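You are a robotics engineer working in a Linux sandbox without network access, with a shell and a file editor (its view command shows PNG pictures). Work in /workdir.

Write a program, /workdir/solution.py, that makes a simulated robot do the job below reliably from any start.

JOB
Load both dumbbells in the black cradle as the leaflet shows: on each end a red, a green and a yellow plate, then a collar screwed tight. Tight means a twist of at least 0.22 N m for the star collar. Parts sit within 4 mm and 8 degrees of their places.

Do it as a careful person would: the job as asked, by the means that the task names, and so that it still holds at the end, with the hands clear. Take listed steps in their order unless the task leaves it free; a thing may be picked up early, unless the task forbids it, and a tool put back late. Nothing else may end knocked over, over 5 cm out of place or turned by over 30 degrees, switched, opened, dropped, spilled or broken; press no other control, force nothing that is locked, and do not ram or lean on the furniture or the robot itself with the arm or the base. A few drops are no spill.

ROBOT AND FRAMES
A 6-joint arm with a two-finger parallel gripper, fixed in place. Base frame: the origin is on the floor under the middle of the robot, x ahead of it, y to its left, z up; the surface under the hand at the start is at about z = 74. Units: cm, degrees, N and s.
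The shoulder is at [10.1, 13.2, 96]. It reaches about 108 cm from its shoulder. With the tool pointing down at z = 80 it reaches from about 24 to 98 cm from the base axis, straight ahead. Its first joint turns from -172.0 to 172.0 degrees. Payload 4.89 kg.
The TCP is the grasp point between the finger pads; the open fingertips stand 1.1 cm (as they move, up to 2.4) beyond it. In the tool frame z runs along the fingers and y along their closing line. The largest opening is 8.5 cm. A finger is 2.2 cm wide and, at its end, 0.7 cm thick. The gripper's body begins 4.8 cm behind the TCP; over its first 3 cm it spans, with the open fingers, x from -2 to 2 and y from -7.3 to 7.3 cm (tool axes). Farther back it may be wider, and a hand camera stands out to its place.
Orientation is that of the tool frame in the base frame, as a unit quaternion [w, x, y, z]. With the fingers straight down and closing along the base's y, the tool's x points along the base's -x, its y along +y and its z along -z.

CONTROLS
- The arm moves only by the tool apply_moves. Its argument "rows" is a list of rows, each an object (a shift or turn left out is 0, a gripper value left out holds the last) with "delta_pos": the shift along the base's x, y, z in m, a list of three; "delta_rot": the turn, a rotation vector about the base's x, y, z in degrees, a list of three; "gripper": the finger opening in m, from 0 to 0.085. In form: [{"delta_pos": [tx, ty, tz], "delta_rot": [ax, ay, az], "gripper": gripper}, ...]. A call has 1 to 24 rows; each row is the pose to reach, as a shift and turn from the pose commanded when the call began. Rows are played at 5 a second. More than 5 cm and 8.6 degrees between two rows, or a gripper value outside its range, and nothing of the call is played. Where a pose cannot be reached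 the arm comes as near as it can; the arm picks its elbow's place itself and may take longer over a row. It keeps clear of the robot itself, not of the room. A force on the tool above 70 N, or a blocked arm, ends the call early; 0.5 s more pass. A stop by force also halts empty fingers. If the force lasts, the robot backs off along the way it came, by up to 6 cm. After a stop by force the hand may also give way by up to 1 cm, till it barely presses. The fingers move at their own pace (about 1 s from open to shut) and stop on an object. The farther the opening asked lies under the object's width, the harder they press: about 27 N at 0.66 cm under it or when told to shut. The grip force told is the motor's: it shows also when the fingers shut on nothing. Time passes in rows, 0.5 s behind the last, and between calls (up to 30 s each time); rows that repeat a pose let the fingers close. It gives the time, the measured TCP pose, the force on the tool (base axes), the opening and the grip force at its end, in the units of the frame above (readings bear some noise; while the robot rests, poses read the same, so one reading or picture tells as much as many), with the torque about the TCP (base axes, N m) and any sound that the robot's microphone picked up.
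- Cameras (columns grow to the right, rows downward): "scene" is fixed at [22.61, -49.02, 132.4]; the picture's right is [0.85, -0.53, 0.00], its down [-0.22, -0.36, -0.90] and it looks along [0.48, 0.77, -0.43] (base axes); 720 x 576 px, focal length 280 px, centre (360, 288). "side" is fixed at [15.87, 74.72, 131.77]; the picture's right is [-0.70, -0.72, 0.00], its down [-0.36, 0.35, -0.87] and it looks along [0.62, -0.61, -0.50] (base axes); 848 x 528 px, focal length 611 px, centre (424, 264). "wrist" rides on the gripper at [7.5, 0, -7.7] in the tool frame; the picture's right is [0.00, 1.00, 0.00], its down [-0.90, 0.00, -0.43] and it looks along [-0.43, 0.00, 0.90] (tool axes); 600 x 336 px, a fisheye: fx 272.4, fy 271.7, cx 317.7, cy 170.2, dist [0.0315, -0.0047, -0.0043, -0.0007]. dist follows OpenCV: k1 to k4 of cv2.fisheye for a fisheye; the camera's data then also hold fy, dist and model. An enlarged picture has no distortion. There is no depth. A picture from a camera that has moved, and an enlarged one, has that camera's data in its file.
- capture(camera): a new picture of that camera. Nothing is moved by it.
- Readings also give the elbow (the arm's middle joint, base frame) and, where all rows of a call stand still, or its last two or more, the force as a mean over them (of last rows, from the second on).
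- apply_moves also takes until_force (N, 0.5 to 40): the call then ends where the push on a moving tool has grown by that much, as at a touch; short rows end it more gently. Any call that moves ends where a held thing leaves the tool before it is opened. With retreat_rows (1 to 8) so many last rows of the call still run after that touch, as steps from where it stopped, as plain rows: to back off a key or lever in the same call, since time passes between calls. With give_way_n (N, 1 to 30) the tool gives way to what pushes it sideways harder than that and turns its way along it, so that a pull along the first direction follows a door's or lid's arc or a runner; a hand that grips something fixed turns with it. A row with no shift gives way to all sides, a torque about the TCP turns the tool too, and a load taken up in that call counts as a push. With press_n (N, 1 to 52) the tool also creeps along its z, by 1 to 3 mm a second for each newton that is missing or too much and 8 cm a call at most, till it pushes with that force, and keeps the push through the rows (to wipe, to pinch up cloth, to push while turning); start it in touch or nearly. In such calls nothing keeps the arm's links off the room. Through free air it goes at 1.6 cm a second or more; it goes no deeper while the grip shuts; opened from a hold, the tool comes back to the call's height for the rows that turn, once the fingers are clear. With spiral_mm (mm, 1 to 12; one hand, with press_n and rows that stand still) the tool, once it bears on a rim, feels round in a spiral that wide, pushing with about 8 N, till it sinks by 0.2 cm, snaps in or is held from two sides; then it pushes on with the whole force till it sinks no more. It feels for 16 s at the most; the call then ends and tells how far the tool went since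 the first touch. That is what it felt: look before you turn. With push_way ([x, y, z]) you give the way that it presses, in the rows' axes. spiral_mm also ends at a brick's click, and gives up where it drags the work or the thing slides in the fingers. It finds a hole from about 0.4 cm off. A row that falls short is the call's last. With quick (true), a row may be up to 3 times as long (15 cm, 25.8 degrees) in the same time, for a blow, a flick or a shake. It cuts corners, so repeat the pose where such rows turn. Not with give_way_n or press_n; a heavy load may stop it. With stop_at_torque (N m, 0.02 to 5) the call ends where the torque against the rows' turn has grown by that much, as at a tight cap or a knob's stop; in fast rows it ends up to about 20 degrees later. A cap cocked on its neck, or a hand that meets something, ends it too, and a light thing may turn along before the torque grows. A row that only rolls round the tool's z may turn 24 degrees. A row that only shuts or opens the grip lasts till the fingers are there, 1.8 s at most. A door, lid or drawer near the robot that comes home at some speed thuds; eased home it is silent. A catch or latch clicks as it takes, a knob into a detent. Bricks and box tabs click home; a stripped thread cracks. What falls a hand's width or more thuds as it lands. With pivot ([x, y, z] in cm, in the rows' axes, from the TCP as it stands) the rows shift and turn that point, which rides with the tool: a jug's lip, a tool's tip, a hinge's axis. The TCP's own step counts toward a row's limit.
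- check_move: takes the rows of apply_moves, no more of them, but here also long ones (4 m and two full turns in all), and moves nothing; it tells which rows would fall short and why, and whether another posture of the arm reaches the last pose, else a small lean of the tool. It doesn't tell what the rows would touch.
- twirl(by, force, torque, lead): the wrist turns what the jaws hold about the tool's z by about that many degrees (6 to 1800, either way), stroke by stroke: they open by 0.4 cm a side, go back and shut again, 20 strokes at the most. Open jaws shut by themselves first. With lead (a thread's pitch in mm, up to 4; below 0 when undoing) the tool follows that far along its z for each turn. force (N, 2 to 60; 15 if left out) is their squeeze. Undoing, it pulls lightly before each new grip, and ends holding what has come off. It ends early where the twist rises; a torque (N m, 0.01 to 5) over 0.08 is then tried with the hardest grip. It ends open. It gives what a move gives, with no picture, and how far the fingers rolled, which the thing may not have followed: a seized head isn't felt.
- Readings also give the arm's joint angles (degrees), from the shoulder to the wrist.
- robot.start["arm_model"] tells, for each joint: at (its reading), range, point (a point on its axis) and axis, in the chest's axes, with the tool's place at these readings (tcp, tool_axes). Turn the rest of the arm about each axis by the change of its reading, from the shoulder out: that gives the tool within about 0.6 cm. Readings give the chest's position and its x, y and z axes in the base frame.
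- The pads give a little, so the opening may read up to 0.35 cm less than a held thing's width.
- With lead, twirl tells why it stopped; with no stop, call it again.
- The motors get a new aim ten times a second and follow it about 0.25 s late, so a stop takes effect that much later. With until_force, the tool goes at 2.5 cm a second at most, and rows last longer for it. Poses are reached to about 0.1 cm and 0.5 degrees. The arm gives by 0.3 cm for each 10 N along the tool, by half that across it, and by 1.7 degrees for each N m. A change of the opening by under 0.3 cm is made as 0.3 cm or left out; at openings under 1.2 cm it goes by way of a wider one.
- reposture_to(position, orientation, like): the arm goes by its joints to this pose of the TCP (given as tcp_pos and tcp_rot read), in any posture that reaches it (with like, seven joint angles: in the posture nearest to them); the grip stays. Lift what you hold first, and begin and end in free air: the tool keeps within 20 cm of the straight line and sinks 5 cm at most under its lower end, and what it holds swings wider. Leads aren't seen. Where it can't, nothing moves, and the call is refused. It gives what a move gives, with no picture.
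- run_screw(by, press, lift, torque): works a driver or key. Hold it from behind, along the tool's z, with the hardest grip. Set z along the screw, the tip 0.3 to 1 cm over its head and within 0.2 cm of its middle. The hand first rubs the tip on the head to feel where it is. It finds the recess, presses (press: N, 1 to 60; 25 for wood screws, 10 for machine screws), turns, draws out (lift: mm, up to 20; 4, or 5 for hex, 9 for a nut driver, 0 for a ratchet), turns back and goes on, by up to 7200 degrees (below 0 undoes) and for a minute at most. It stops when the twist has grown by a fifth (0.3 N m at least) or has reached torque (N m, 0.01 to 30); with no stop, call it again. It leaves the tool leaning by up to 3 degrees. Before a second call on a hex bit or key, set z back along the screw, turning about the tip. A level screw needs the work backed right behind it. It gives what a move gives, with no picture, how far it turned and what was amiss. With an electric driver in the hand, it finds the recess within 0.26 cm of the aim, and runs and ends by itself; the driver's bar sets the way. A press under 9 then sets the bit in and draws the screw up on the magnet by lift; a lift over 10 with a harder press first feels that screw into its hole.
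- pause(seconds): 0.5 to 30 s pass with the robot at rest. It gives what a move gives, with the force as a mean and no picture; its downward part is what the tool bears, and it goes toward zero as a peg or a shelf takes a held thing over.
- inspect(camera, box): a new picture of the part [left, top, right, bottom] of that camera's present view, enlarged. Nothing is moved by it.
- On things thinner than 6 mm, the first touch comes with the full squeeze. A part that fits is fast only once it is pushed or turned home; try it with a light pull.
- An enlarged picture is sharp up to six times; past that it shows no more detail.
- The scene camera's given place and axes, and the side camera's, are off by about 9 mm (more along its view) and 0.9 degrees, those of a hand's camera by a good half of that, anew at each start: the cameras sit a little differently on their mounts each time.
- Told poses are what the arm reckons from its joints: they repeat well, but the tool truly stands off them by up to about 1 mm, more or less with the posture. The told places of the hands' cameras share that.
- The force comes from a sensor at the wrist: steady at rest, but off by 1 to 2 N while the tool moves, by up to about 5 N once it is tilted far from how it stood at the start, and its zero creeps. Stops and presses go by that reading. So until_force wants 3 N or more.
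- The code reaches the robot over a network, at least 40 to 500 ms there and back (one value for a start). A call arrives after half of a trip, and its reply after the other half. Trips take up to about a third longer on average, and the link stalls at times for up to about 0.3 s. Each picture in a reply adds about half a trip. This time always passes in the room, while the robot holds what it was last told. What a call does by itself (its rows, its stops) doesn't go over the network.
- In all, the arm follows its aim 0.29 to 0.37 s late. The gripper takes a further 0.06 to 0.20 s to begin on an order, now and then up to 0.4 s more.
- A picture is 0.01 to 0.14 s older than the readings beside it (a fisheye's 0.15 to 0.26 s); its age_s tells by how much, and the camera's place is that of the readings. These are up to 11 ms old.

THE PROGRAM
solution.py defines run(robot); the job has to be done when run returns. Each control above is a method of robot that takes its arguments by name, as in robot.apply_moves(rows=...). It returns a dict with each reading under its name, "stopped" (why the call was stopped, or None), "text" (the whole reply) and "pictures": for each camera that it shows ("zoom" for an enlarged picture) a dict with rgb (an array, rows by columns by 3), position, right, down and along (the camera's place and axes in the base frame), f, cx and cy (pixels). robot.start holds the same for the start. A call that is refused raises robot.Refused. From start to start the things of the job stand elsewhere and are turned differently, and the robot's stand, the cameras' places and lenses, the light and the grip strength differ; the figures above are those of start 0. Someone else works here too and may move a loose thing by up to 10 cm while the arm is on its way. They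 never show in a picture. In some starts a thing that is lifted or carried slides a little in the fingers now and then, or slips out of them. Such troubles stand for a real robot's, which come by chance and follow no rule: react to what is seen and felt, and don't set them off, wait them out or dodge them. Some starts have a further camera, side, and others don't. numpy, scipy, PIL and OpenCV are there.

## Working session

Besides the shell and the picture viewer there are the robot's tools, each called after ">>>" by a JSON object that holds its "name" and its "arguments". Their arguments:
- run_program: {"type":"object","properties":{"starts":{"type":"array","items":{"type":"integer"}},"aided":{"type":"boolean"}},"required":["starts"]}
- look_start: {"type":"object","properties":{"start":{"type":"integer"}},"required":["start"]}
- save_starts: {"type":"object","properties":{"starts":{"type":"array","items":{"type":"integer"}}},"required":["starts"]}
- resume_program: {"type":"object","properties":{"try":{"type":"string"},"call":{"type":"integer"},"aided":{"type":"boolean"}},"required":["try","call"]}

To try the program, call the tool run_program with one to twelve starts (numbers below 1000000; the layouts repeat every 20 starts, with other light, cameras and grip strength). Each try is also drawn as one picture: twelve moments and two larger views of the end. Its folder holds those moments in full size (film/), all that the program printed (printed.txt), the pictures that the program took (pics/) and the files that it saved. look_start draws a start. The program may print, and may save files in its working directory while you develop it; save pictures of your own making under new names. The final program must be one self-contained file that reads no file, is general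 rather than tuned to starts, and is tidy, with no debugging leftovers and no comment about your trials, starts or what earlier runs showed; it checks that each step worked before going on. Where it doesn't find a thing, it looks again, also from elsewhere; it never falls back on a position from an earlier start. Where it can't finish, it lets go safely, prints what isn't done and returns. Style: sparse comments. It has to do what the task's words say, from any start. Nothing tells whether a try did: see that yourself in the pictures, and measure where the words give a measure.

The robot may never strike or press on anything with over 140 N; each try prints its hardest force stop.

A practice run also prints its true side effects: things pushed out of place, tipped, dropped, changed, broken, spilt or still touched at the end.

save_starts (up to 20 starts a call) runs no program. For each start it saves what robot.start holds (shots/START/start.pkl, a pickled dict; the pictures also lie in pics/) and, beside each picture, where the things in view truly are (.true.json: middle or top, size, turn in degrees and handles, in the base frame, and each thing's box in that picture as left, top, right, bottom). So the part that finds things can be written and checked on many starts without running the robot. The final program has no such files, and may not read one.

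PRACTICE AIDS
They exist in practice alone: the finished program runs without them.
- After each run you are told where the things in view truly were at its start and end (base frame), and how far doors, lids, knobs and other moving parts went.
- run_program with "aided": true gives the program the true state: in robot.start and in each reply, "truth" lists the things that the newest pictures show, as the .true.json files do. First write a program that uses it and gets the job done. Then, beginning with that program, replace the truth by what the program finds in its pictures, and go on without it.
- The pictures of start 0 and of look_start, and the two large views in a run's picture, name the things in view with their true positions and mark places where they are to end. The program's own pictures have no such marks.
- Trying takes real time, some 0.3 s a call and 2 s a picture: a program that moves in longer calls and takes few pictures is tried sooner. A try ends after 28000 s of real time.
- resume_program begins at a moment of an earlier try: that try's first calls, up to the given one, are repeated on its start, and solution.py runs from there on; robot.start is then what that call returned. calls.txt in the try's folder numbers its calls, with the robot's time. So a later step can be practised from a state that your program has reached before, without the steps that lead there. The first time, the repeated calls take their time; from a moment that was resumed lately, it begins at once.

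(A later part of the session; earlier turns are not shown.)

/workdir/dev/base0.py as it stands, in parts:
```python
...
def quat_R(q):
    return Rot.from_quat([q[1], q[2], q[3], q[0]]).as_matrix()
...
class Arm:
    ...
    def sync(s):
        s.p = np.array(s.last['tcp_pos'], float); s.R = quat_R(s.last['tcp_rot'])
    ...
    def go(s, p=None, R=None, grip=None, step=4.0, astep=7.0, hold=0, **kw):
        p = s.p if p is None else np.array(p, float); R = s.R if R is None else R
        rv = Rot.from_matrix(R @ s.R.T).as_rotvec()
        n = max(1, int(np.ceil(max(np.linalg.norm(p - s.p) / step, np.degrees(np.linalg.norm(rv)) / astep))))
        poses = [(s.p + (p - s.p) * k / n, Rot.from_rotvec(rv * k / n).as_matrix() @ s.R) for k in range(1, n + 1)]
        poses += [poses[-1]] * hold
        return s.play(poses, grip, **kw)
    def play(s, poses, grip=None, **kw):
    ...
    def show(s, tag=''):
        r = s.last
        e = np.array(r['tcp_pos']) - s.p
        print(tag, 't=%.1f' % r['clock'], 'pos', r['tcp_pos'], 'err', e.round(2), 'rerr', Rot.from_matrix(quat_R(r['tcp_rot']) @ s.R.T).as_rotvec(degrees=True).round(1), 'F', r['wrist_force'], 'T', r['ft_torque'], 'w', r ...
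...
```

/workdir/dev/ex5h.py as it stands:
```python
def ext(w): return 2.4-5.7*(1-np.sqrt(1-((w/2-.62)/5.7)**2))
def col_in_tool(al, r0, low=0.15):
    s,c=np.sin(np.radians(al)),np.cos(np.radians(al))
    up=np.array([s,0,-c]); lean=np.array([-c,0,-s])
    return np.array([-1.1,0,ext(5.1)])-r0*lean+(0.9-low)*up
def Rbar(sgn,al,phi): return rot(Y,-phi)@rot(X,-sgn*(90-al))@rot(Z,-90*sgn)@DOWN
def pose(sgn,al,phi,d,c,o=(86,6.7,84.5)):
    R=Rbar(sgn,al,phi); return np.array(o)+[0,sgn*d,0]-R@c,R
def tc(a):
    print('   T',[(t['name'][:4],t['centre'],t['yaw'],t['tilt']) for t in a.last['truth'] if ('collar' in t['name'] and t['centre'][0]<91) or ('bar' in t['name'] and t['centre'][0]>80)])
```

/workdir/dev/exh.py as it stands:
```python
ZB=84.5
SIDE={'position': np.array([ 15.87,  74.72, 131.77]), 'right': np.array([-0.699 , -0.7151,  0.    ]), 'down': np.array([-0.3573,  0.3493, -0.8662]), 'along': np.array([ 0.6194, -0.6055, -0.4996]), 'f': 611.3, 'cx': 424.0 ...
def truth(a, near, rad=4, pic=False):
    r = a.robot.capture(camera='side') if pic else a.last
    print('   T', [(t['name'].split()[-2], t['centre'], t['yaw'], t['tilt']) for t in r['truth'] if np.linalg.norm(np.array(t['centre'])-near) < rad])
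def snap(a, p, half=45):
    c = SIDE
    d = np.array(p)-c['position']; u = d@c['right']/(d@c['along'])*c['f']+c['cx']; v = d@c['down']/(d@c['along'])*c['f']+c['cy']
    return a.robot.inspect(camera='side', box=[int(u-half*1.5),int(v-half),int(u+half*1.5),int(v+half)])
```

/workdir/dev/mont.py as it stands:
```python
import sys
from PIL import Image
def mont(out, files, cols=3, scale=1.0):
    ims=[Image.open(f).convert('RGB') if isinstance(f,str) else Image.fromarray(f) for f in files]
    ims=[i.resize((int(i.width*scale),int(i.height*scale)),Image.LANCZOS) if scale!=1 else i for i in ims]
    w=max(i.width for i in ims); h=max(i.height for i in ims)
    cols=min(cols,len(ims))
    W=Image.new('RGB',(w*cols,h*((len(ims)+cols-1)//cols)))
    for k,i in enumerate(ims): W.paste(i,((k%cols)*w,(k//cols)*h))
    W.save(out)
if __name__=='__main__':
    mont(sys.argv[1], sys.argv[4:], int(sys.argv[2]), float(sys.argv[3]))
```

>>> {"name": "resume_program", "arguments": {"try": "008_start0", "call": 232, "aided": true}}

```text
start 0: the program ran to its end; ended at 499 s after 42 calls; force stops 1, the hardest at 81 N; side effects: none; picture: runs/009_start0/film.png
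truly, at the start (base frame, cm): dumbbell bar middle [60.5, 36.4, 76.1], turned -173.0 degrees; large red plate middle [86.5, 44.1, 80.3], turned 0.0 degrees; medium green plate middle [86.5, 48.5, 79.6], turned 0.0 degrees; small yellow plate middle [86.5, 39.7, 78.6], turned 0.0 degrees; large red plate middle [86.5, 26.5, 80.3], turned 0.0 degrees; medium green plate middle [86.5, 35.3, 79.6], turned 0.0 degrees; small yellow plate middle [86.5, 30.9, 78.6], turned 0.0 degrees; dumbbell bar middle [70.7, -17.1, 76.1], turned 81.0 degrees; large red plate middle [86.5, -21.3, 80.3], turned 0.0 degrees; medium green plate middle [86.5, -16.9, 79.6], turned 0.0 degrees; small yellow plate middle [86.5, -12.5, 78.6], turned 0.0 degrees; large red plate middle [86.5, -25.7, 80.3], turned 0.0 degrees; medium green plate middle [86.5, -30.1, 79.6], turned 0.0 degrees; small yellow plate middle [86.5, -34.5, 78.6], turned 0.0 degrees; star collar middle [92.3, -1.7, 74.9], turned 178.0 degrees; star collar middle [67.2, 16.0, 74.9], turned 65.0 degrees
truly, at the end (base frame, cm): dumbbell bar middle [70.7, 8.3, 82.6], turned 71.0 degrees; large red plate middle [86.5, 44.1, 80.3], turned 0.0 degrees; medium green plate middle [86.5, 48.5, 79.6], turned 0.0 degrees; small yellow plate middle [86.5, 39.7, 78.6], turned 0.0 degrees; large red plate middle [86.0, 14.3, 84.4], turned 180.0 degrees; medium green plate middle [86.0, 17.3, 84.4], turned -180.0 degrees; small yellow plate middle [86.0, 19.3, 84.4], turned -180.0 degrees; dumbbell bar middle [86.0, 6.8, 84.5], turned -180.0 degrees; large red plate middle [86.0, -0.7, 84.4], turned -180.0 degrees; medium green plate middle [86.0, -2.0, 84.4], turned -180.0 degrees; small yellow plate middle [86.0, -3.2, 84.4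], turned -180.0 degrees; large red plate middle [86.5, -25.7, 80.3], turned 28.0 degrees; medium green plate middle [86.5, -30.1, 79.6], turned 0.0 degrees; small yellow plate middle [86.5, -34.5, 78.6], turned 0.0 degrees; star collar middle [92.3, -1.7, 74.9], turned 178.0 degrees; star collar middle [80.9, -4.5, 74.9], turned -53.0 degrees
 axis torque -0.42
   T [('dumb', [86.0, 6.8, 84.5], 180.0, 90), ('star', [80.9, -4.5, 74.9], -53.0, 0)]
regrip 3 t=482.8 pos [85.43, -6.16, 84.97] err [ 0.02 -0.18 -0.02] rerr [-0.2  0.6 -0.4] F [2.3, -7.0, 5.0] T [-0.22, -0.18, -0.29] w 2.48 gf 26.8 stop None
     axis torque -0.14
   T [('dumb', [86.0, 6.8, 84.5], 180.0, 90), ('star', [80.9, -4.5, 74.9], -53.0, 0)]
  phi 40 t=484.5 pos [85.56, -6.18, 85.02] err [ 0.05  0.1  -0.07] rerr [0.1 0.4 0. ] F [1.1, -1.3, 5.4] T [-0.01, -0.37, -0.27] w 2.44 gf 27.2 stop None
     axis torque -0.34
   T [('dumb', [86.0, 6.8, 84.5], 180.0, 90), ('star', [80.9, -4.5, 74.9], -53.0, 0)]
  phi 30 t=486.2 pos [85.64, -6.18, 85.07] err [ 0.02  0.1  -0.09] rerr [-0.1  0.  -0.1] F [6.1, 0.3, 4.4] T [-0.15, -0.43, -0.3] w 2.48 gf 26.8 stop None
     axis torque -0.38
   T [('dumb', [86.0, 6.8, 84.5], 180.0, 90), ('star', [80.9, -4.5, 74.9], -53.0, 0)]
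  phi 20 t=487.9 pos [85.78, -6.19, 85.06] err [ 0.04  0.09 -0.16] rerr [-0.2  0.5 -0.2] F [7.0, -1.6, 1.2] T [-0.11, -0.42, -0.17] w 2.44 gf 27.0 stop None
     axis torque -0.38
   T [('dumb', [86.0, 6.8, 84.5], 180.0, 90), ('star', [80.9, -4.5, 74.9], -53.0, 0)]
  phi 10 t=489.6 pos [85.89, -6.2, 85.08] err [ 0.02  0.08 -0.18] rerr [ 0.1  0.8 -0.1] F [2.5, -1.4, 3.8] T [-0.09, -0.34, -0.29] w 2.44 gf 26.9 stop None
     axis torque -0.32
   T [('dumb', [86.0, 6.8, 84.5], 180.0, 90), ('star', [80.9, -4.5, 74.9], -53.0, 0)]
  phi 0 t=491.2 pos [86.01, -6.21, 85.14] err [ 0.01  0.07 -0.13] rerr [0.1 0.5 0.2] F [1.6, -2.0, 3.7] T [0.07, -0.42, -0.31] w 2.44 gf 26.4 stop None
     axis torque -0.41
   T [('dumb', [86.0, 6.8, 84.5], 180.0, 90), ('star', [80.9, -4.5, 74.9], -53.0, 0)]
  phi -10 t=492.9 pos [86.1, -6.18, 85.07] err [-0.03  0.1  -0.19] rerr [-0.2  0.6  0.1] F [2.2, -2.0, 2.3] T [-0.09, -0.45, -0.23] w 2.44 gf 27.0 stop None
     axis torque -0.44
   T [('dumb', [86.0, 6.8, 84.5], 180.0, 90), ('star', [80.9, -4.5, 74.9], -53.0, 0)]
open t=496.9 pos [86.1, -6.18, 85.05] err [-0.03  0.1  -0.21] rerr [-0.1  0.7  0.1] F [-1.9, 0.0, 0.3] T [-0.09, -0.25, -0.16] w 6.99 gf 0.0 stop None
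   T [('dumb', [86.0, 6.8, 84.5], -180.0, 90), ('star', [80.9, -4.5, 74.9], -53.0, 0)]
   T [('red', [86.0, 14.3, 84.4], 180.0, 90), ('green', [86.0, 17.3, 84.4], -180.0, 90), ('yellow', [86.0, 19.3, 84.4], -180.0, 90), ('dumbbell', [86.0, 6.8, 84.5], -180.0, 90), ('red', [86.0, -0.7, 84.4], -180.0, 90), ('green', [86.0, -2.0, 84.4], -180.0, 90), ('yellow', [86.0, -3.2, 84.4], -180.0, 90)]
```

```bash
cd /workdir; head -30 runs/009_start0/printed.txt | cut -c1-250; ls runs/009_start0/pics runs/008_start0/pics | tail -40
```

```text
open t=423.7 pos [86.1, -7.79, 84.8] err [0.01 0.   0.  ] rerr [0.1 0.1 0.1] F [-2.7, -1.4, 0.1] T [0.03, -0.28, -0.38] w 7.08 gf 0.2 stop None
   T [('dumb', [86.0, 6.7, 84.5], 180.0, 90), ('star', [86.0, -6.5, 84.5], 0.0, 90)]
back t=427.1 pos [83.12, -7.92, 88.09] err [0. 0. 0.] rerr [0. 0. 0.] F [2.0, -0.7, 5.9] T [-0.06, -0.48, -0.23] w 7.2 gf 3.5 stop None
   T [('dumb', [86.0, 6.8, 84.5], 180.0, 90), ('star', [86.0, -6.6, 84.5], 177.0, 92)]
in t=430.4 pos [85.97, -7.88, 84.96] err [-0.03  0.1  -0.31] rerr [ 0.1  0.8 -0.1] F [-2.1, -0.7, 0.5] T [-0.02, -0.28, -0.2] w 7.08 gf 0.1 stop None
regrip 0 t=435.5 pos [85.54, -6.23, 85.08] err [ 0.02 -0.25 -0.02] rerr [-0.2  0.5 -0.1] F [2.8, -6.6, 4.0] T [-0.17, -0.19, -0.46] w 2.48 gf 27.0 stop None
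     axis torque -0.16
   T [('dumb', [86.0, 6.8, 84.5], 180.0, 90), ('star', [80.9, -4.5, 74.9], -53.0, 0)]
  phi 30 t=437.2 pos [85.66, -6.23, 85.09] err [ 0.05  0.05 -0.07] rerr [-0.2  0.1 -0.3] F [2.4, 0.2, 3.3] T [-0.12, -0.38, -0.41] w 2.44 gf 27.2 stop None
     axis torque -0.35
   T [('dumb', [86.0, 6.8, 84.5], 180.0, 90), ('star', [80.9, -4.5, 74.9], -53.0, 0)]
  phi 22 t=439.0 pos [85.76, -6.2, 85.07] err [ 0.05  0.08 -0.14] rerr [-0.   0.1 -0.1] F [1.8, -1.2, 2.6] T [-0.18, -0.41, -0.22] w 2.44 gf 26.5 stop None
     axis torque -0.39
   T [('dumb', [86.0, 6.8, 84.5], 180.0, 90), ('star', [80.9, -4.5, 74.9], -53.0, 0)]
  phi 14 t=440.7 pos [85.88, -6.22, 85.05] err [ 0.07  0.06 -0.19] rerr [0.  0.7 0.1] F [3.6, -1.0, 2.0] T [-0.09, -0.39, -0.4] w 2.44 gf 26.7 stop None
     axis torque -0.37
   T [('dumb', [86.0, 6.8, 84.5], 180.0, 90), ('star', [80.9, -4.5, 74.9], -53.0, 0)]
  phi 6 t=442.4 pos [85.94, -6.22, 85.09] err [ 0.02  0.06 -0.17] rerr [-0.2  0.6 -0.1] F [0.9, -1.9, 2.2] T [0.04, -0.43, -0.23] w 2.44 gf 26.9 stop None
     axis torque -0.42
   T [('dumb', [86.0, 6.8, 84.5], 180.0, 90), ('star', [80.9, -4.5, 74.9], -53.0, 0)]
  phi -1 t=444.1 pos [86.02, -6.23, 85.05] err [-0.01  0.05 -0.22] rerr [0.1 0.7 0.3] F [1.4, -1.1, 3.1] T [-0.15, -0.35, -0.31] w 2.44 gf 26.2 stop None
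     axis torque -0.34
   T [('dumb', [86.0, 6.8, 84.5], 180.0, 90), ('star', [80.9, -4.5, 74.9], -53.0, 0)]
  phi -10 t=445.8 pos [86.09, -6.23, 85.01] err [-0.04  0.05 -0.25] rerr [-0.1  0.5  0. ] F [-2.2, -0.7, 3.4] T [-0.05, -0.49, -0.28] w 2.44 gf 26.8 stop None
     axis torque -0.50
   T [('dumb', [86.0, 6.8, 84.5], 180.0, 90), ('star', [80.9, -4.5, 74.9], -53.0, 0)]
regrip 1 t=451.1 pos [85.42, -6.2, 84.99] err [ 0.01 -0.22 -0.  ] rerr [-0.2  0.4 -0.4] F [0.7, -7.0, 6.0] T [-0.12, -0.09, -0.3] w 2.44 gf 26.8 stop None
     axis torque -0.05
   T [('dumb', [86.0, 6.8, 84.5], 180.0, 90), ('star', [80.9, -4.5, 74.9], -53.0, 0)]
  phi 40 t=452.8 pos [85.57, -6.21, 84.99] err [ 0.06  0.07 -0.1 ] rerr [-0.1  0.4 -0. ] F [5.1, -2.7, 3.5] T [-0.09, -0.4, -0.36] w 2.44 gf 26.9 stop None
runs/008_start0/pics:
197_side.json
197_side.png
204_zoom.json
204_zoom.png
214_zoom.json
214_zoom.png
225_zoom.json
225_zoom.png
236_zoom.json
236_zoom.png
247_zoom.json
247_zoom.png
258_zoom.json
258_zoom.png
265_zoom.json
265_zoom.png
273_zoom.json
273_zoom.png
277_zoom.json
277_zoom.png

runs/009_start0/pics:
278_zoom.json
278_zoom.png
279_side.json
279_side.png
284_zoom.json
284_zoom.png
294_zoom.json
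294_zoom.png
303_zoom.json
303_zoom.png
311_zoom.json
311_zoom.png
320_zoom.json
320_zoom.png
323_zoom.json
323_zoom.png
```

```bash
cd /workdir; sed -n 228,245p runs/009_start0/calls.txt; cat runs/009_start0/pics/278_zoom.json; python3 dev/mont.py /tmp/m.png 3 0.8 runs/008_start0/pics/265_zoom.png runs/008_start0/pics/273_zoom.png runs/008_start0/pics/277_zoom.png runs/009_start0/pics/278_zoom.png runs/009_start0/pics/284_zoom.png runs/009_start0/pics/294_zoom.png; ls runs/009_start0
```

```text
228 414.3 s inspect
229 416.4 s apply_moves
230 418.3 s apply_moves
231 419.8 s apply_moves
232 420.1 s inspect
233 420.5 s capture
234 423.7 s apply_moves
235 424.8 s apply_moves
236 427.1 s apply_moves
237 428.4 s apply_moves
238 428.8 s inspect
239 430.4 s apply_moves
240 435.5 s apply_moves
241 437.2 s apply_moves
242 439.0 s apply_moves
243 440.7 s apply_moves
244 442.4 s apply_moves
245 444.1 s apply_moves
{"position": [85.37, -18.32, 83.33], "right": [-0.9337, 0.0119, 0.3579], "down": [0.3548, 0.166, 0.9201], "along": [-0.0485, 0.986, -0.1592], "f": 694.6, "cx": 298.7, "cy": 113.3, "age_s": 0.233}calls.txt
film
film.png
pics
printed.txt
solution.py
```

View /tmp/m.png

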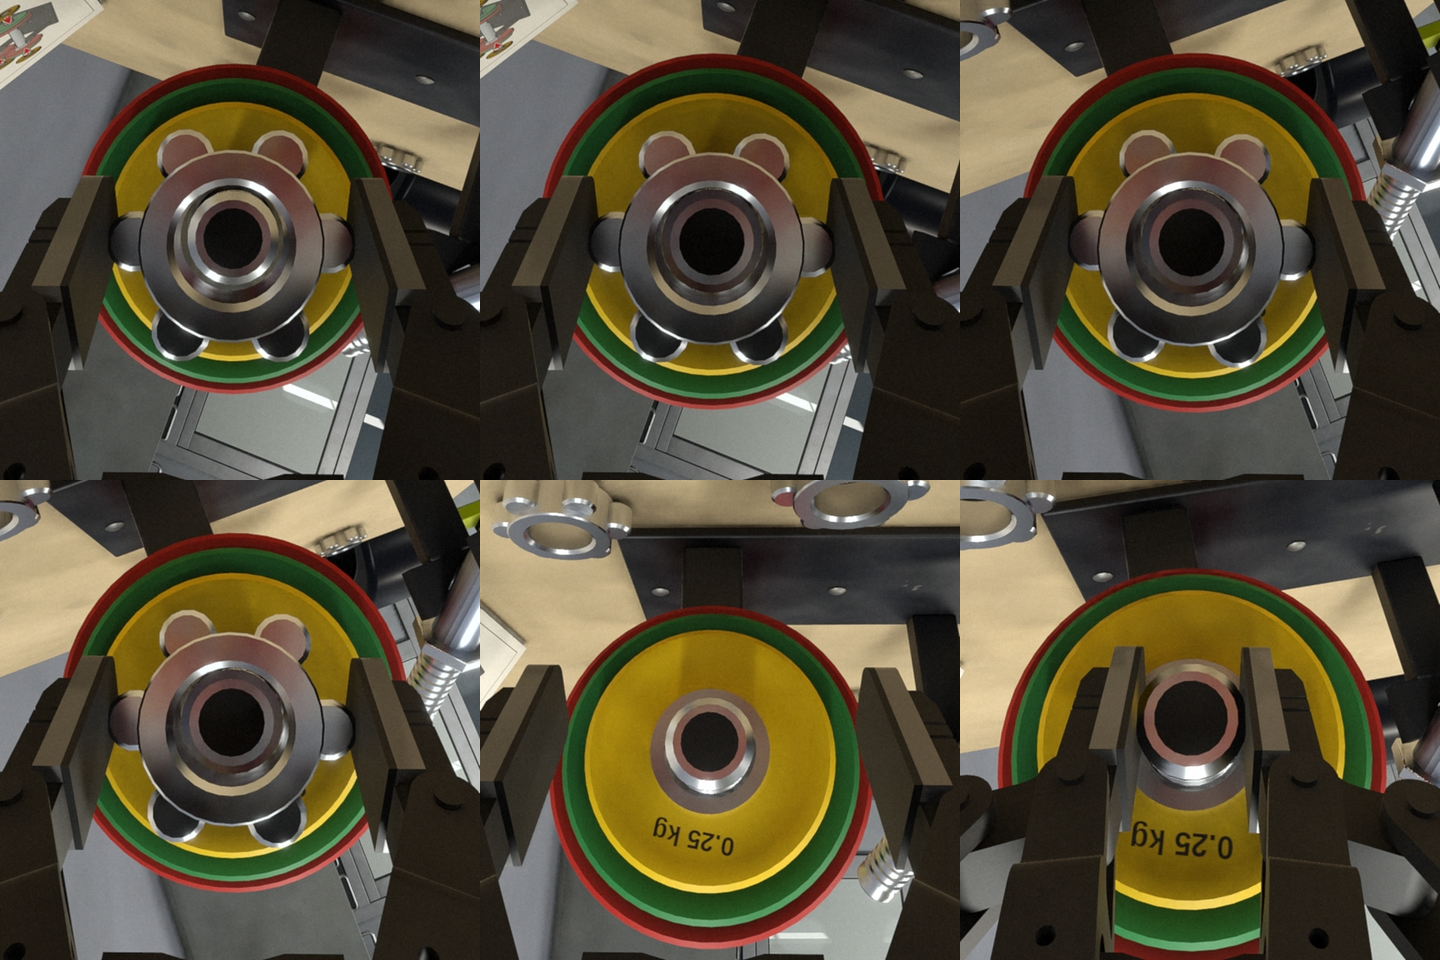

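```bash
cd /workdir; python3 dev/mont.py /tmp/m.png 3 0.8 runs/009_start0/pics/284_zoom.png runs/009_start0/pics/294_zoom.png runs/009_start0/pics/303_zoom.png runs/009_start0/pics/311_zoom.png runs/009_start0/pics/320_zoom.png runs/009_start0/pics/323_zoom.png; python3 - <<'E'
import pickle
d=pickle.load(open('shots/0/start.pkl','rb'))
print(d.keys())
print(d.get('text'))
E
cat shots/0/pics/*side.true.json | head -c 2500
```

```text
dict_keys(['stopped', 'text', 'clock', 'tcp_pos', 'tcp_rot', 'wrist_force', 'ft_torque', 'gripper_width', 'grip_force', 'joint angles', 'elbow', 'chest position', 'chest axes', 'pictures', 'arm_model'])
clock: 0.0
tcp_pos: [60.72, -2.84, 110.13]
tcp_rot: [0.0, 0.0, 1.0, 0.0]
wrist_force: [0.0, 0.0, 0.0]
ft_torque: [0.0, 0.0, 0.0]
gripper_width: 8.53
grip_force: 0.0
joint angles: [-17.1, 5.6, 0.0, 90.2, 95.8, 90.0, -17.1]
elbow: [10.22, -0.49, 138.31]
chest position: [0.0, -0.01, 96.01]
chest axes: [[1.0, 0.0, 0.0], [0.0, 1.0, 0.0], [0.0, 0.0, 1.0]]
{"time_s": 0.0, "things": [{"name": "dumbbell bar", "centre": [60.5, 36.4, 76.1], "size": [4.2, 4.8, 26.2], "yaw": -173.0, "tilt": 90, "foot_top_z": [74.0, 78.2], "box": [307, 358, 460, 486]}, {"name": "large red plate", "centre": [86.5, 44.1, 80.3], "size": [11.5, 11.5, 1.4], "yaw": 0.0, "tilt": 90, "foot_top_z": [74.6, 86.1], "box": [205, 289, 255, 366]}, {"name": "medium green plate", "centre": [86.5, 48.5, 79.6], "size": [9.9, 9.9, 1.3], "yaw": 0.0, "tilt": 90, "foot_top_z": [74.6, 84.5], "box": [181, 311, 224, 379]}, {"name": "small yellow plate", "centre": [86.5, 39.7, 78.6], "size": [7.9, 7.9, 1.1], "yaw": 0.0, "tilt": 90, "foot_top_z": [74.6, 82.5], "box": [242, 300, 276, 350]}, {"name": "large red plate", "centre": [86.5, 26.5, 80.3], "size": [11.5, 11.5, 1.4], "yaw": 0.0, "tilt": 90, "foot_top_z":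 [74.6, 86.1], "box": [305, 247, 355, 317]}, {"name": "medium green plate", "centre": [86.5, 35.3, 79.6], "size": [9.9, 9.9, 1.3], "yaw": 0.0, "tilt": 90, "foot_top_z": [74.6, 84.5], "box": [262, 277, 305, 339]}, {"name": "small yellow plate", "centre": [86.5, 30.9, 78.6], "size": [7.9, 7.9, 1.1], "yaw": 0.0, "tilt": 90, "foot_top_z": [74.6, 82.5], "box": [291, 278, 325, 326]}, {"name": "dumbbell bar", "centre": [70.7, -17.1, 76.1], "size": [4.2, 4.8, 26.2], "yaw": 81.0, "tilt": 90, "foot_top_z": [74.0, 78.2], "box": [510, 225, 616, 274]}, {"name": "large red plate", "centre": [86.5, -21.3, 80.3], "size": [11.5, 11.5, 1.4], "yaw": 0.0, "tilt": 90, "foot_top_z": [74.6, 86.1], "box": [494, 170, 540, 224]}, {"name": "medium green plate", "centre": [86.5, -16.9, 79.6], "size": [9.9, 9.9, 1.3], "yaw": 0.0, "tilt": 90, "foot_top_z": [74.6, 84.5], "box": [482, 183, 523, 231]}, {"name": "small yellow plate", "centre": [86.5, -12.5, 78.6], "size": [7.9, 7.9, 1.1], "yaw": 0.0, "tilt": 90, "foot_top_z": [74.6, 82.5], "box": [471, 199, 504, 236]}, {"name": "large red plate", "centre": [86.5, -25.7, 80.3], "size": [11.5, 11.5, 1.4], "yaw": 0.0, "tilt": 90, "foot_top_z": [74.6, 86.1], "box": [513, 164, 552, 218]}, {"name": "medium green plate", "centre": [86.5, -30.1, 79.6], "size": [9.9, 9.9, 1.3], "yaw": 0.0, "tilt": 90, "foot_top_z": [74.6, 84.5], "box": [537, 166, 561, 211]}, {"name": "small yellow plate", "centre": [86.5, -34.5, 78.6], "size": [7.9, 7.9, 1.1], "yaw": 0.0, "tilt": 90, "foot_top_z": [74.6, 82.5], "box": [550, 170, 568, 204]}, {"name": "star collar", "centre": [92.3, -1.7, 74.9], "size": [5.8, 5.1, 1.8], "yaw": 178.0, "tilt": 0, "foot_top_z": [74.0,
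```

View /tmp/m.png

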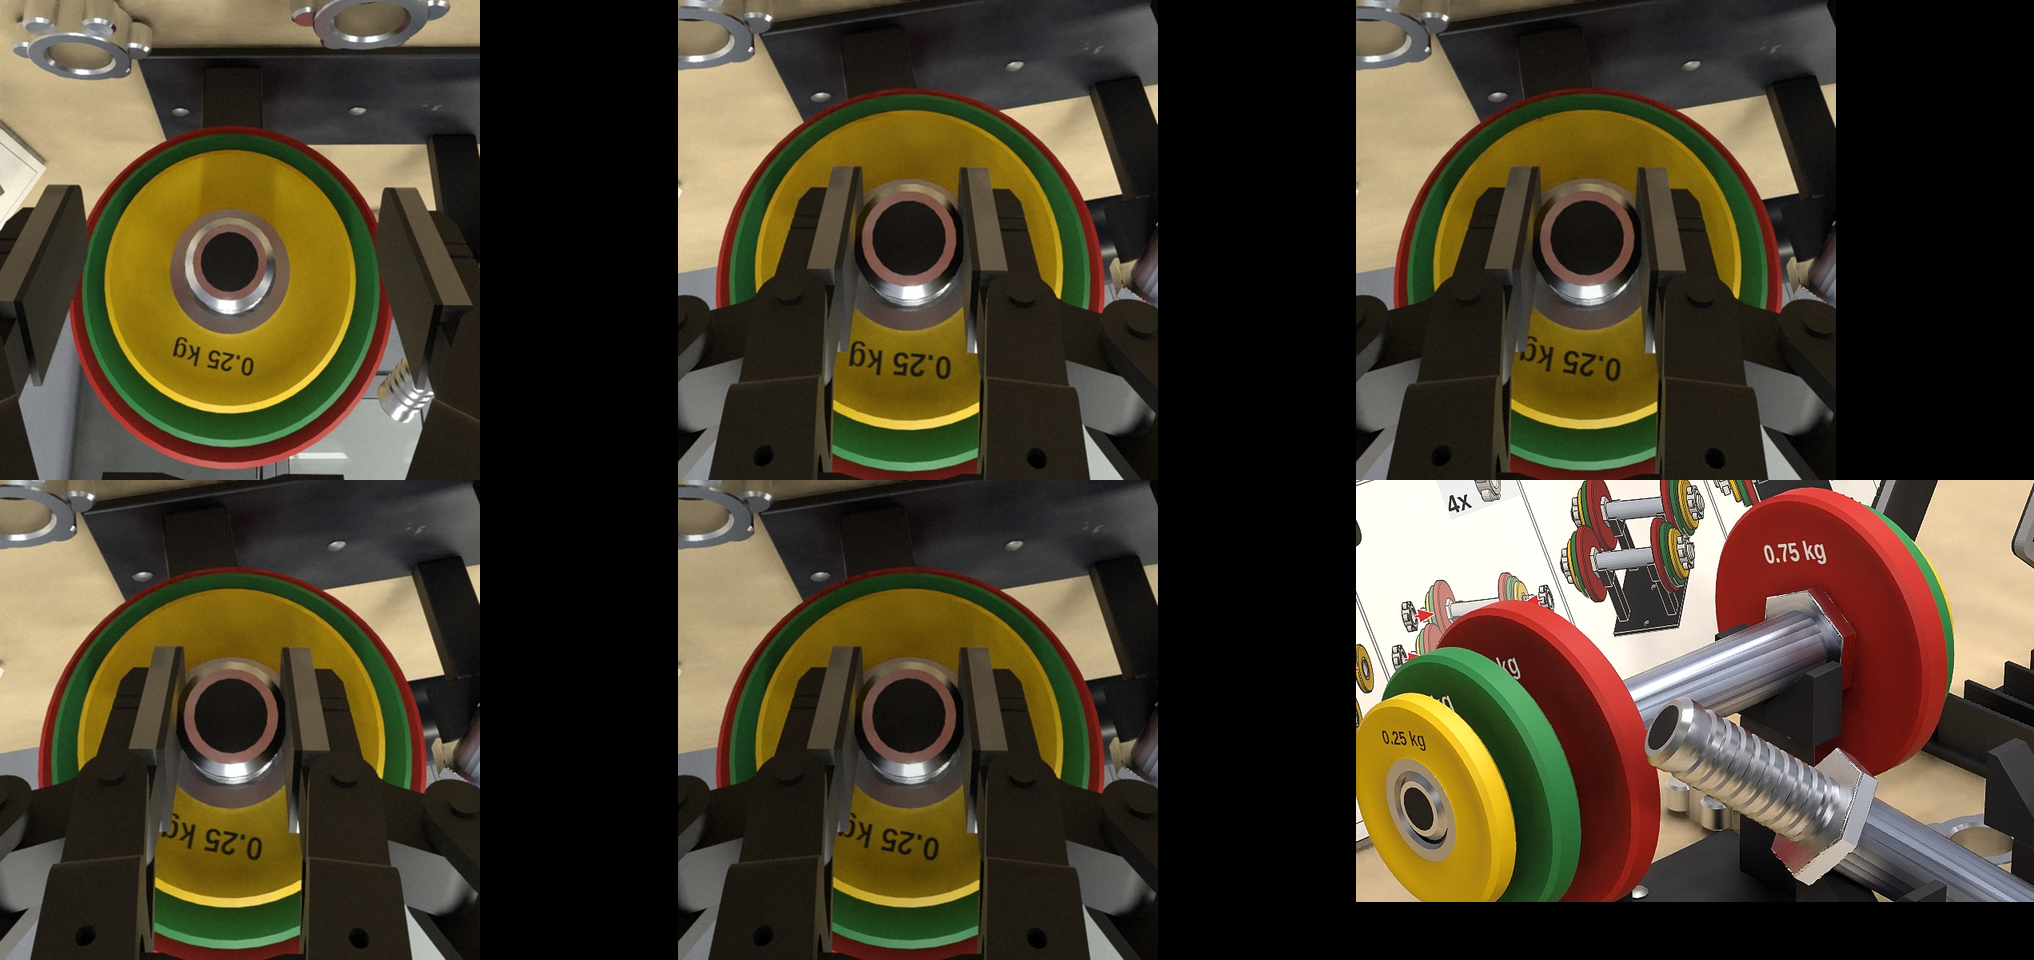

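```bash
cd /workdir; cat > dev/ex8.py <<'E'
def col(a):
    return [t for t in a.last['truth'] if 'collar' in t['name'] and t['centre'][0]<91][0]
def Rrows(a, seq, **kw):
    rows=[]
    for (p,R),g in seq:
        rows+=a.rows([(p,R)],g)
    a.last=a.robot.apply_moves(rows=rows,**kw)
    a.p,a.R=seq[-1][0]
    if a.last['stopped']: a.sync()
def run(robot):
    a = Arm(robot); robot.capture(camera='side'); sgn=-1
    def cc(al):
        c=col_in_tool(al,0,.3); c[2]+=ext(5.8)-ext(5.1); return c
    a.go(grip=7.2,hold=3); a.show('open'); print(a.last['text']); tc(a); a.sync()
    d=13.2
    for f in (-15,-10,-5,0,5,10): a.go(*pose(sgn,35,f,d,cc(35)))
    a.show('rot'); tc(a)
    for al in (40,45): a.go(*pose(sgn,al,10,d,cc(al)))
    a.go(hold=2); a.show('al'); tc(a)
    c=cc(al); robot.inspect(camera='wrist', box=[218,130,418,330])
    ph=10; n=0
    def tq():
        r=a.last; arm=np.array(r['tcp_pos'])-[86,0,84.5]
        cp=np.array(r['tcp_pos'])+quat_R(r['tcp_rot'])@c
        print('     axis torque %.2f'%(r['ft_torque'][1]+np.cross(arm/100,r['wrist_force'])[1]), 'held centre', cp.round(2), r.get('sound'))
    for k in range(40):
        d=6.7-col(a)['centre'][1]
        if col(a)['centre'][2]<83: print('LOST'); break
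        hi,lo=(38.5,0) if k==0 else (60,0)
        seq=[(pose(sgn,al,ph,d,c),7)]*2+[(pose(sgn,al,f,d,c),7) for f in np.linspace(ph,hi,9)[1:]]+[(pose(sgn,al,hi,d,c),7)]+[(pose(sgn,al,hi,d,c),0)]*2
        if d>11.65:
            seq+=[(pose(sgn,al,f,d-.15-(hi-f)/360*.635,c),0) for f in list(np.linspace(hi,lo,9)[1:])+[lo,lo,lo]]
            Rrows(a,seq); a.show('stroke %d'%k); tq(); tc(a); ph=lo
            if k%4==0: robot.inspect(camera='wrist', box=[218,130,418,330])
        else:
            Rrows(a,seq+seq[-1:]*2); a.show('regrip %d'%k); tq(); tc(a)
            for f in np.linspace(hi,lo,7)[1:]:
                a.play([pose(sgn,al,g,max(11.45,d-.1-(hi-g)/360*.635),c) for g in (f+5,f,f,f)]); a.show('  phi %d'%f); tq(); tc(a)
            ph=lo
            robot.inspect(camera='wrist', box=[218,130,418,330])
            n+=1
            if n>=6: break
    a.go(grip=7,hold=3); a.show('open'); tc(a)
    a.go(a.p+[0,-3,2]); snap(a,[86,7,84]); print('\n'*30)
E
cat dev/base0.py dev/exh.py dev/ex5h.py dev/ex8.py > solution.py
```

```text
(no output)
```

>>> {"name": "resume_program", "arguments": {"try": "008_start0", "call": 232, "aided": true}}

```text
start 0: the program ran to its end; ended at 644 s after 83 calls; force stops 0; side effects: none; picture: runs/010_start0/film.png
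truly, at the start (base frame, cm): dumbbell bar middle [60.5, 36.4, 76.1], turned -173.0 degrees; large red plate middle [86.5, 44.1, 80.3], turned 0.0 degrees; medium green plate middle [86.5, 48.5, 79.6], turned 0.0 degrees; small yellow plate middle [86.5, 39.7, 78.6], turned 0.0 degrees; large red plate middle [86.5, 26.5, 80.3], turned 0.0 degrees; medium green plate middle [86.5, 35.3, 79.6], turned 0.0 degrees; small yellow plate middle [86.5, 30.9, 78.6], turned 0.0 degrees; dumbbell bar middle [70.7, -17.1, 76.1], turned 81.0 degrees; large red plate middle [86.5, -21.3, 80.3], turned 0.0 degrees; medium green plate middle [86.5, -16.9, 79.6], turned 0.0 degrees; small yellow plate middle [86.5, -12.5, 78.6], turned 0.0 degrees; large red plate middle [86.5, -25.7, 80.3], turned 0.0 degrees; medium green plate middle [86.5, -30.1, 79.6], turned 0.0 degrees; small yellow plate middle [86.5, -34.5, 78.6], turned 0.0 degrees; star collar middle [92.3, -1.7, 74.9], turned 178.0 degrees; star collar middle [67.2, 16.0, 74.9], turned 65.0 degrees
truly, at the end (base frame, cm): dumbbell bar middle [70.7, 8.3, 82.6], turned 71.0 degrees; large red plate middle [86.5, 44.1, 80.3], turned 0.0 degrees; medium green plate middle [86.5, 48.5, 79.6], turned 0.0 degrees; small yellow plate middle [86.5, 39.7, 78.6], turned 0.0 degrees; large red plate middle [86.0, 14.5, 84.4], turned 0.0 degrees; medium green plate middle [86.0, 17.5, 84.4], turned 0.0 degrees; small yellow plate middle [86.0, 19.5, 84.4], turned 0.0 degrees; dumbbell bar middle [86.0, 7.0, 84.5], turned 0.0 degrees; large red plate middle [86.0, -0.5, 84.5], turned 0.0 degrees; medium green plate middle [86.0, -1.9, 84.5], turned 0.0 degrees; small yellow plate middle [86.0, -3.1, 84.5], turned 0.0 degrees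; large red plate middle [86.5, -25.7, 80.3], turned 28.0 degrees; medium green plate middle [86.5, -30.1, 79.6], turned 0.0 degrees; small yellow plate middle [86.5, -34.5, 78.6], turned 0.0 degrees; star collar middle [92.3, -1.7, 74.9], turned 178.0 degrees; star collar middle [86.0, -4.5, 84.5], turned 180.0 degrees
entre [86.   -4.39 84.68] None
   T [('dumb', [86.0, 7.0, 84.5], -180.0, 90), ('star', [86.0, -4.5, 84.5], 3.0, 90)]
regrip 21 t=628.8 pos [85.28, -5.9, 84.9] err [-0.22  0.14  0.11] rerr [-0.3 -0.3 -0. ] F [-3.0, -4.8, 3.5] T [-0.05, -0.33, -0.47] w 5.21 gf 27.0 stop None
     axis torque -0.32 held centre [85.79 -4.36 84.6 ] None
   T [('dumb', [86.0, 7.0, 84.5], -180.0, 90), ('star', [86.0, -4.5, 84.5], 0.0, 90)]
  phi 50 t=630.5 pos [85.36, -5.91, 85.0] err [-0.19  0.38  0.13] rerr [-0.2 -0.4  0.2] F [-1.8, 1.4, 4.7] T [-0.1, -0.36, -0.41] w 5.21 gf 26.4 stop None
     axis torque -0.34 held centre [85.8  -4.37 84.62] None
   T [('dumb', [86.0, 7.0, 84.5], -180.0, 90), ('star', [86.0, -4.5, 84.5], 180.0, 90)]
  phi 40 t=632.2 pos [85.47, -5.92, 85.14] err [-0.16  0.37  0.19] rerr [-0.1 -0.4  0.3] F [-3.3, 2.7, 6.4] T [-0.11, -0.49, -0.35] w 5.21 gf 26.4 stop None
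     axis torque -0.48 held centre [85.84 -4.38 84.69] None
   T [('dumb', [86.0, 7.0, 84.5], -1.0, 90), ('star', [86.0, -4.5, 84.5], 180.0, 90)]
  phi 30 t=633.9 pos [85.58, -5.93, 85.21] err [-0.13  0.36  0.21] rerr [ 0.  -0.9  0.3] F [-0.2, -0.1, 5.9] T [-0.07, -0.63, -0.27] w 5.21 gf 26.6 stop None
     axis torque -0.61 held centre [85.87 -4.39 84.71] None
   T [('dumb', [86.0, 7.0, 84.5], 0.0, 90), ('star', [86.0, -4.5, 84.5], 180.0, 90)]
  phi 20 t=635.6 pos [85.71, -5.94, 85.26] err [-0.09  0.35  0.21] rerr [ 0.1 -0.4  0.3] F [-0.1, 0.4, 6.6] T [-0.03, -0.5, -0.26] w 5.21 gf 25.9 stop None
     axis torque -0.48 held centre [85.91 -4.4  84.72] None
   T [('dumb', [86.0, 7.0, 84.5], 0.0, 90), ('star', [86.0, -4.5, 84.5], 180.0, 90)]
  phi 10 t=637.3 pos [85.85, -5.94, 85.31] err [-0.05  0.35  0.24] rerr [-0.  -0.6  0.3] F [2.5, -1.1, 5.3] T [-0.11, -0.59, -0.23] w 5.21 gf 26.4 stop None
     axis torque -0.56 held centre [85.95 -4.4  84.74] None
   T [('dumb', [86.0, 7.0, 84.5], 0.0, 90), ('star', [86.0, -4.5, 84.5], 180.0, 90)]
  phi 0 t=639.0 pos [85.98, -5.96, 85.32] err [-0.02  0.33  0.24] rerr [ 0.  -0.6  0.3] F [1.1, -0.5, 7.0] T [-0.19, -0.7, -0.45] w 5.17 gf 25.9 stop None
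     axis torque -0.69 held centre [85.98 -4.42 84.74] None
   T [('dumb', [86.0, 7.0, 84.5], 0.0, 90), ('star', [86.0, -4.5, 84.5], 180.0, 90)]
open t=641.9 pos [85.99, -5.96, 85.33] err [-0.01  0.33  0.25] rerr [-0.  -0.5  0.2] F [-2.4, 0.1, 0.7] T [-0.15, -0.28, -0.24] w 6.99 gf 0.0 stop None
   T [('dumb', [86.0, 7.0, 84.5], 0.0, 90), ('star', [86.0, -4.5, 84.5], 180.0, 90)]
```

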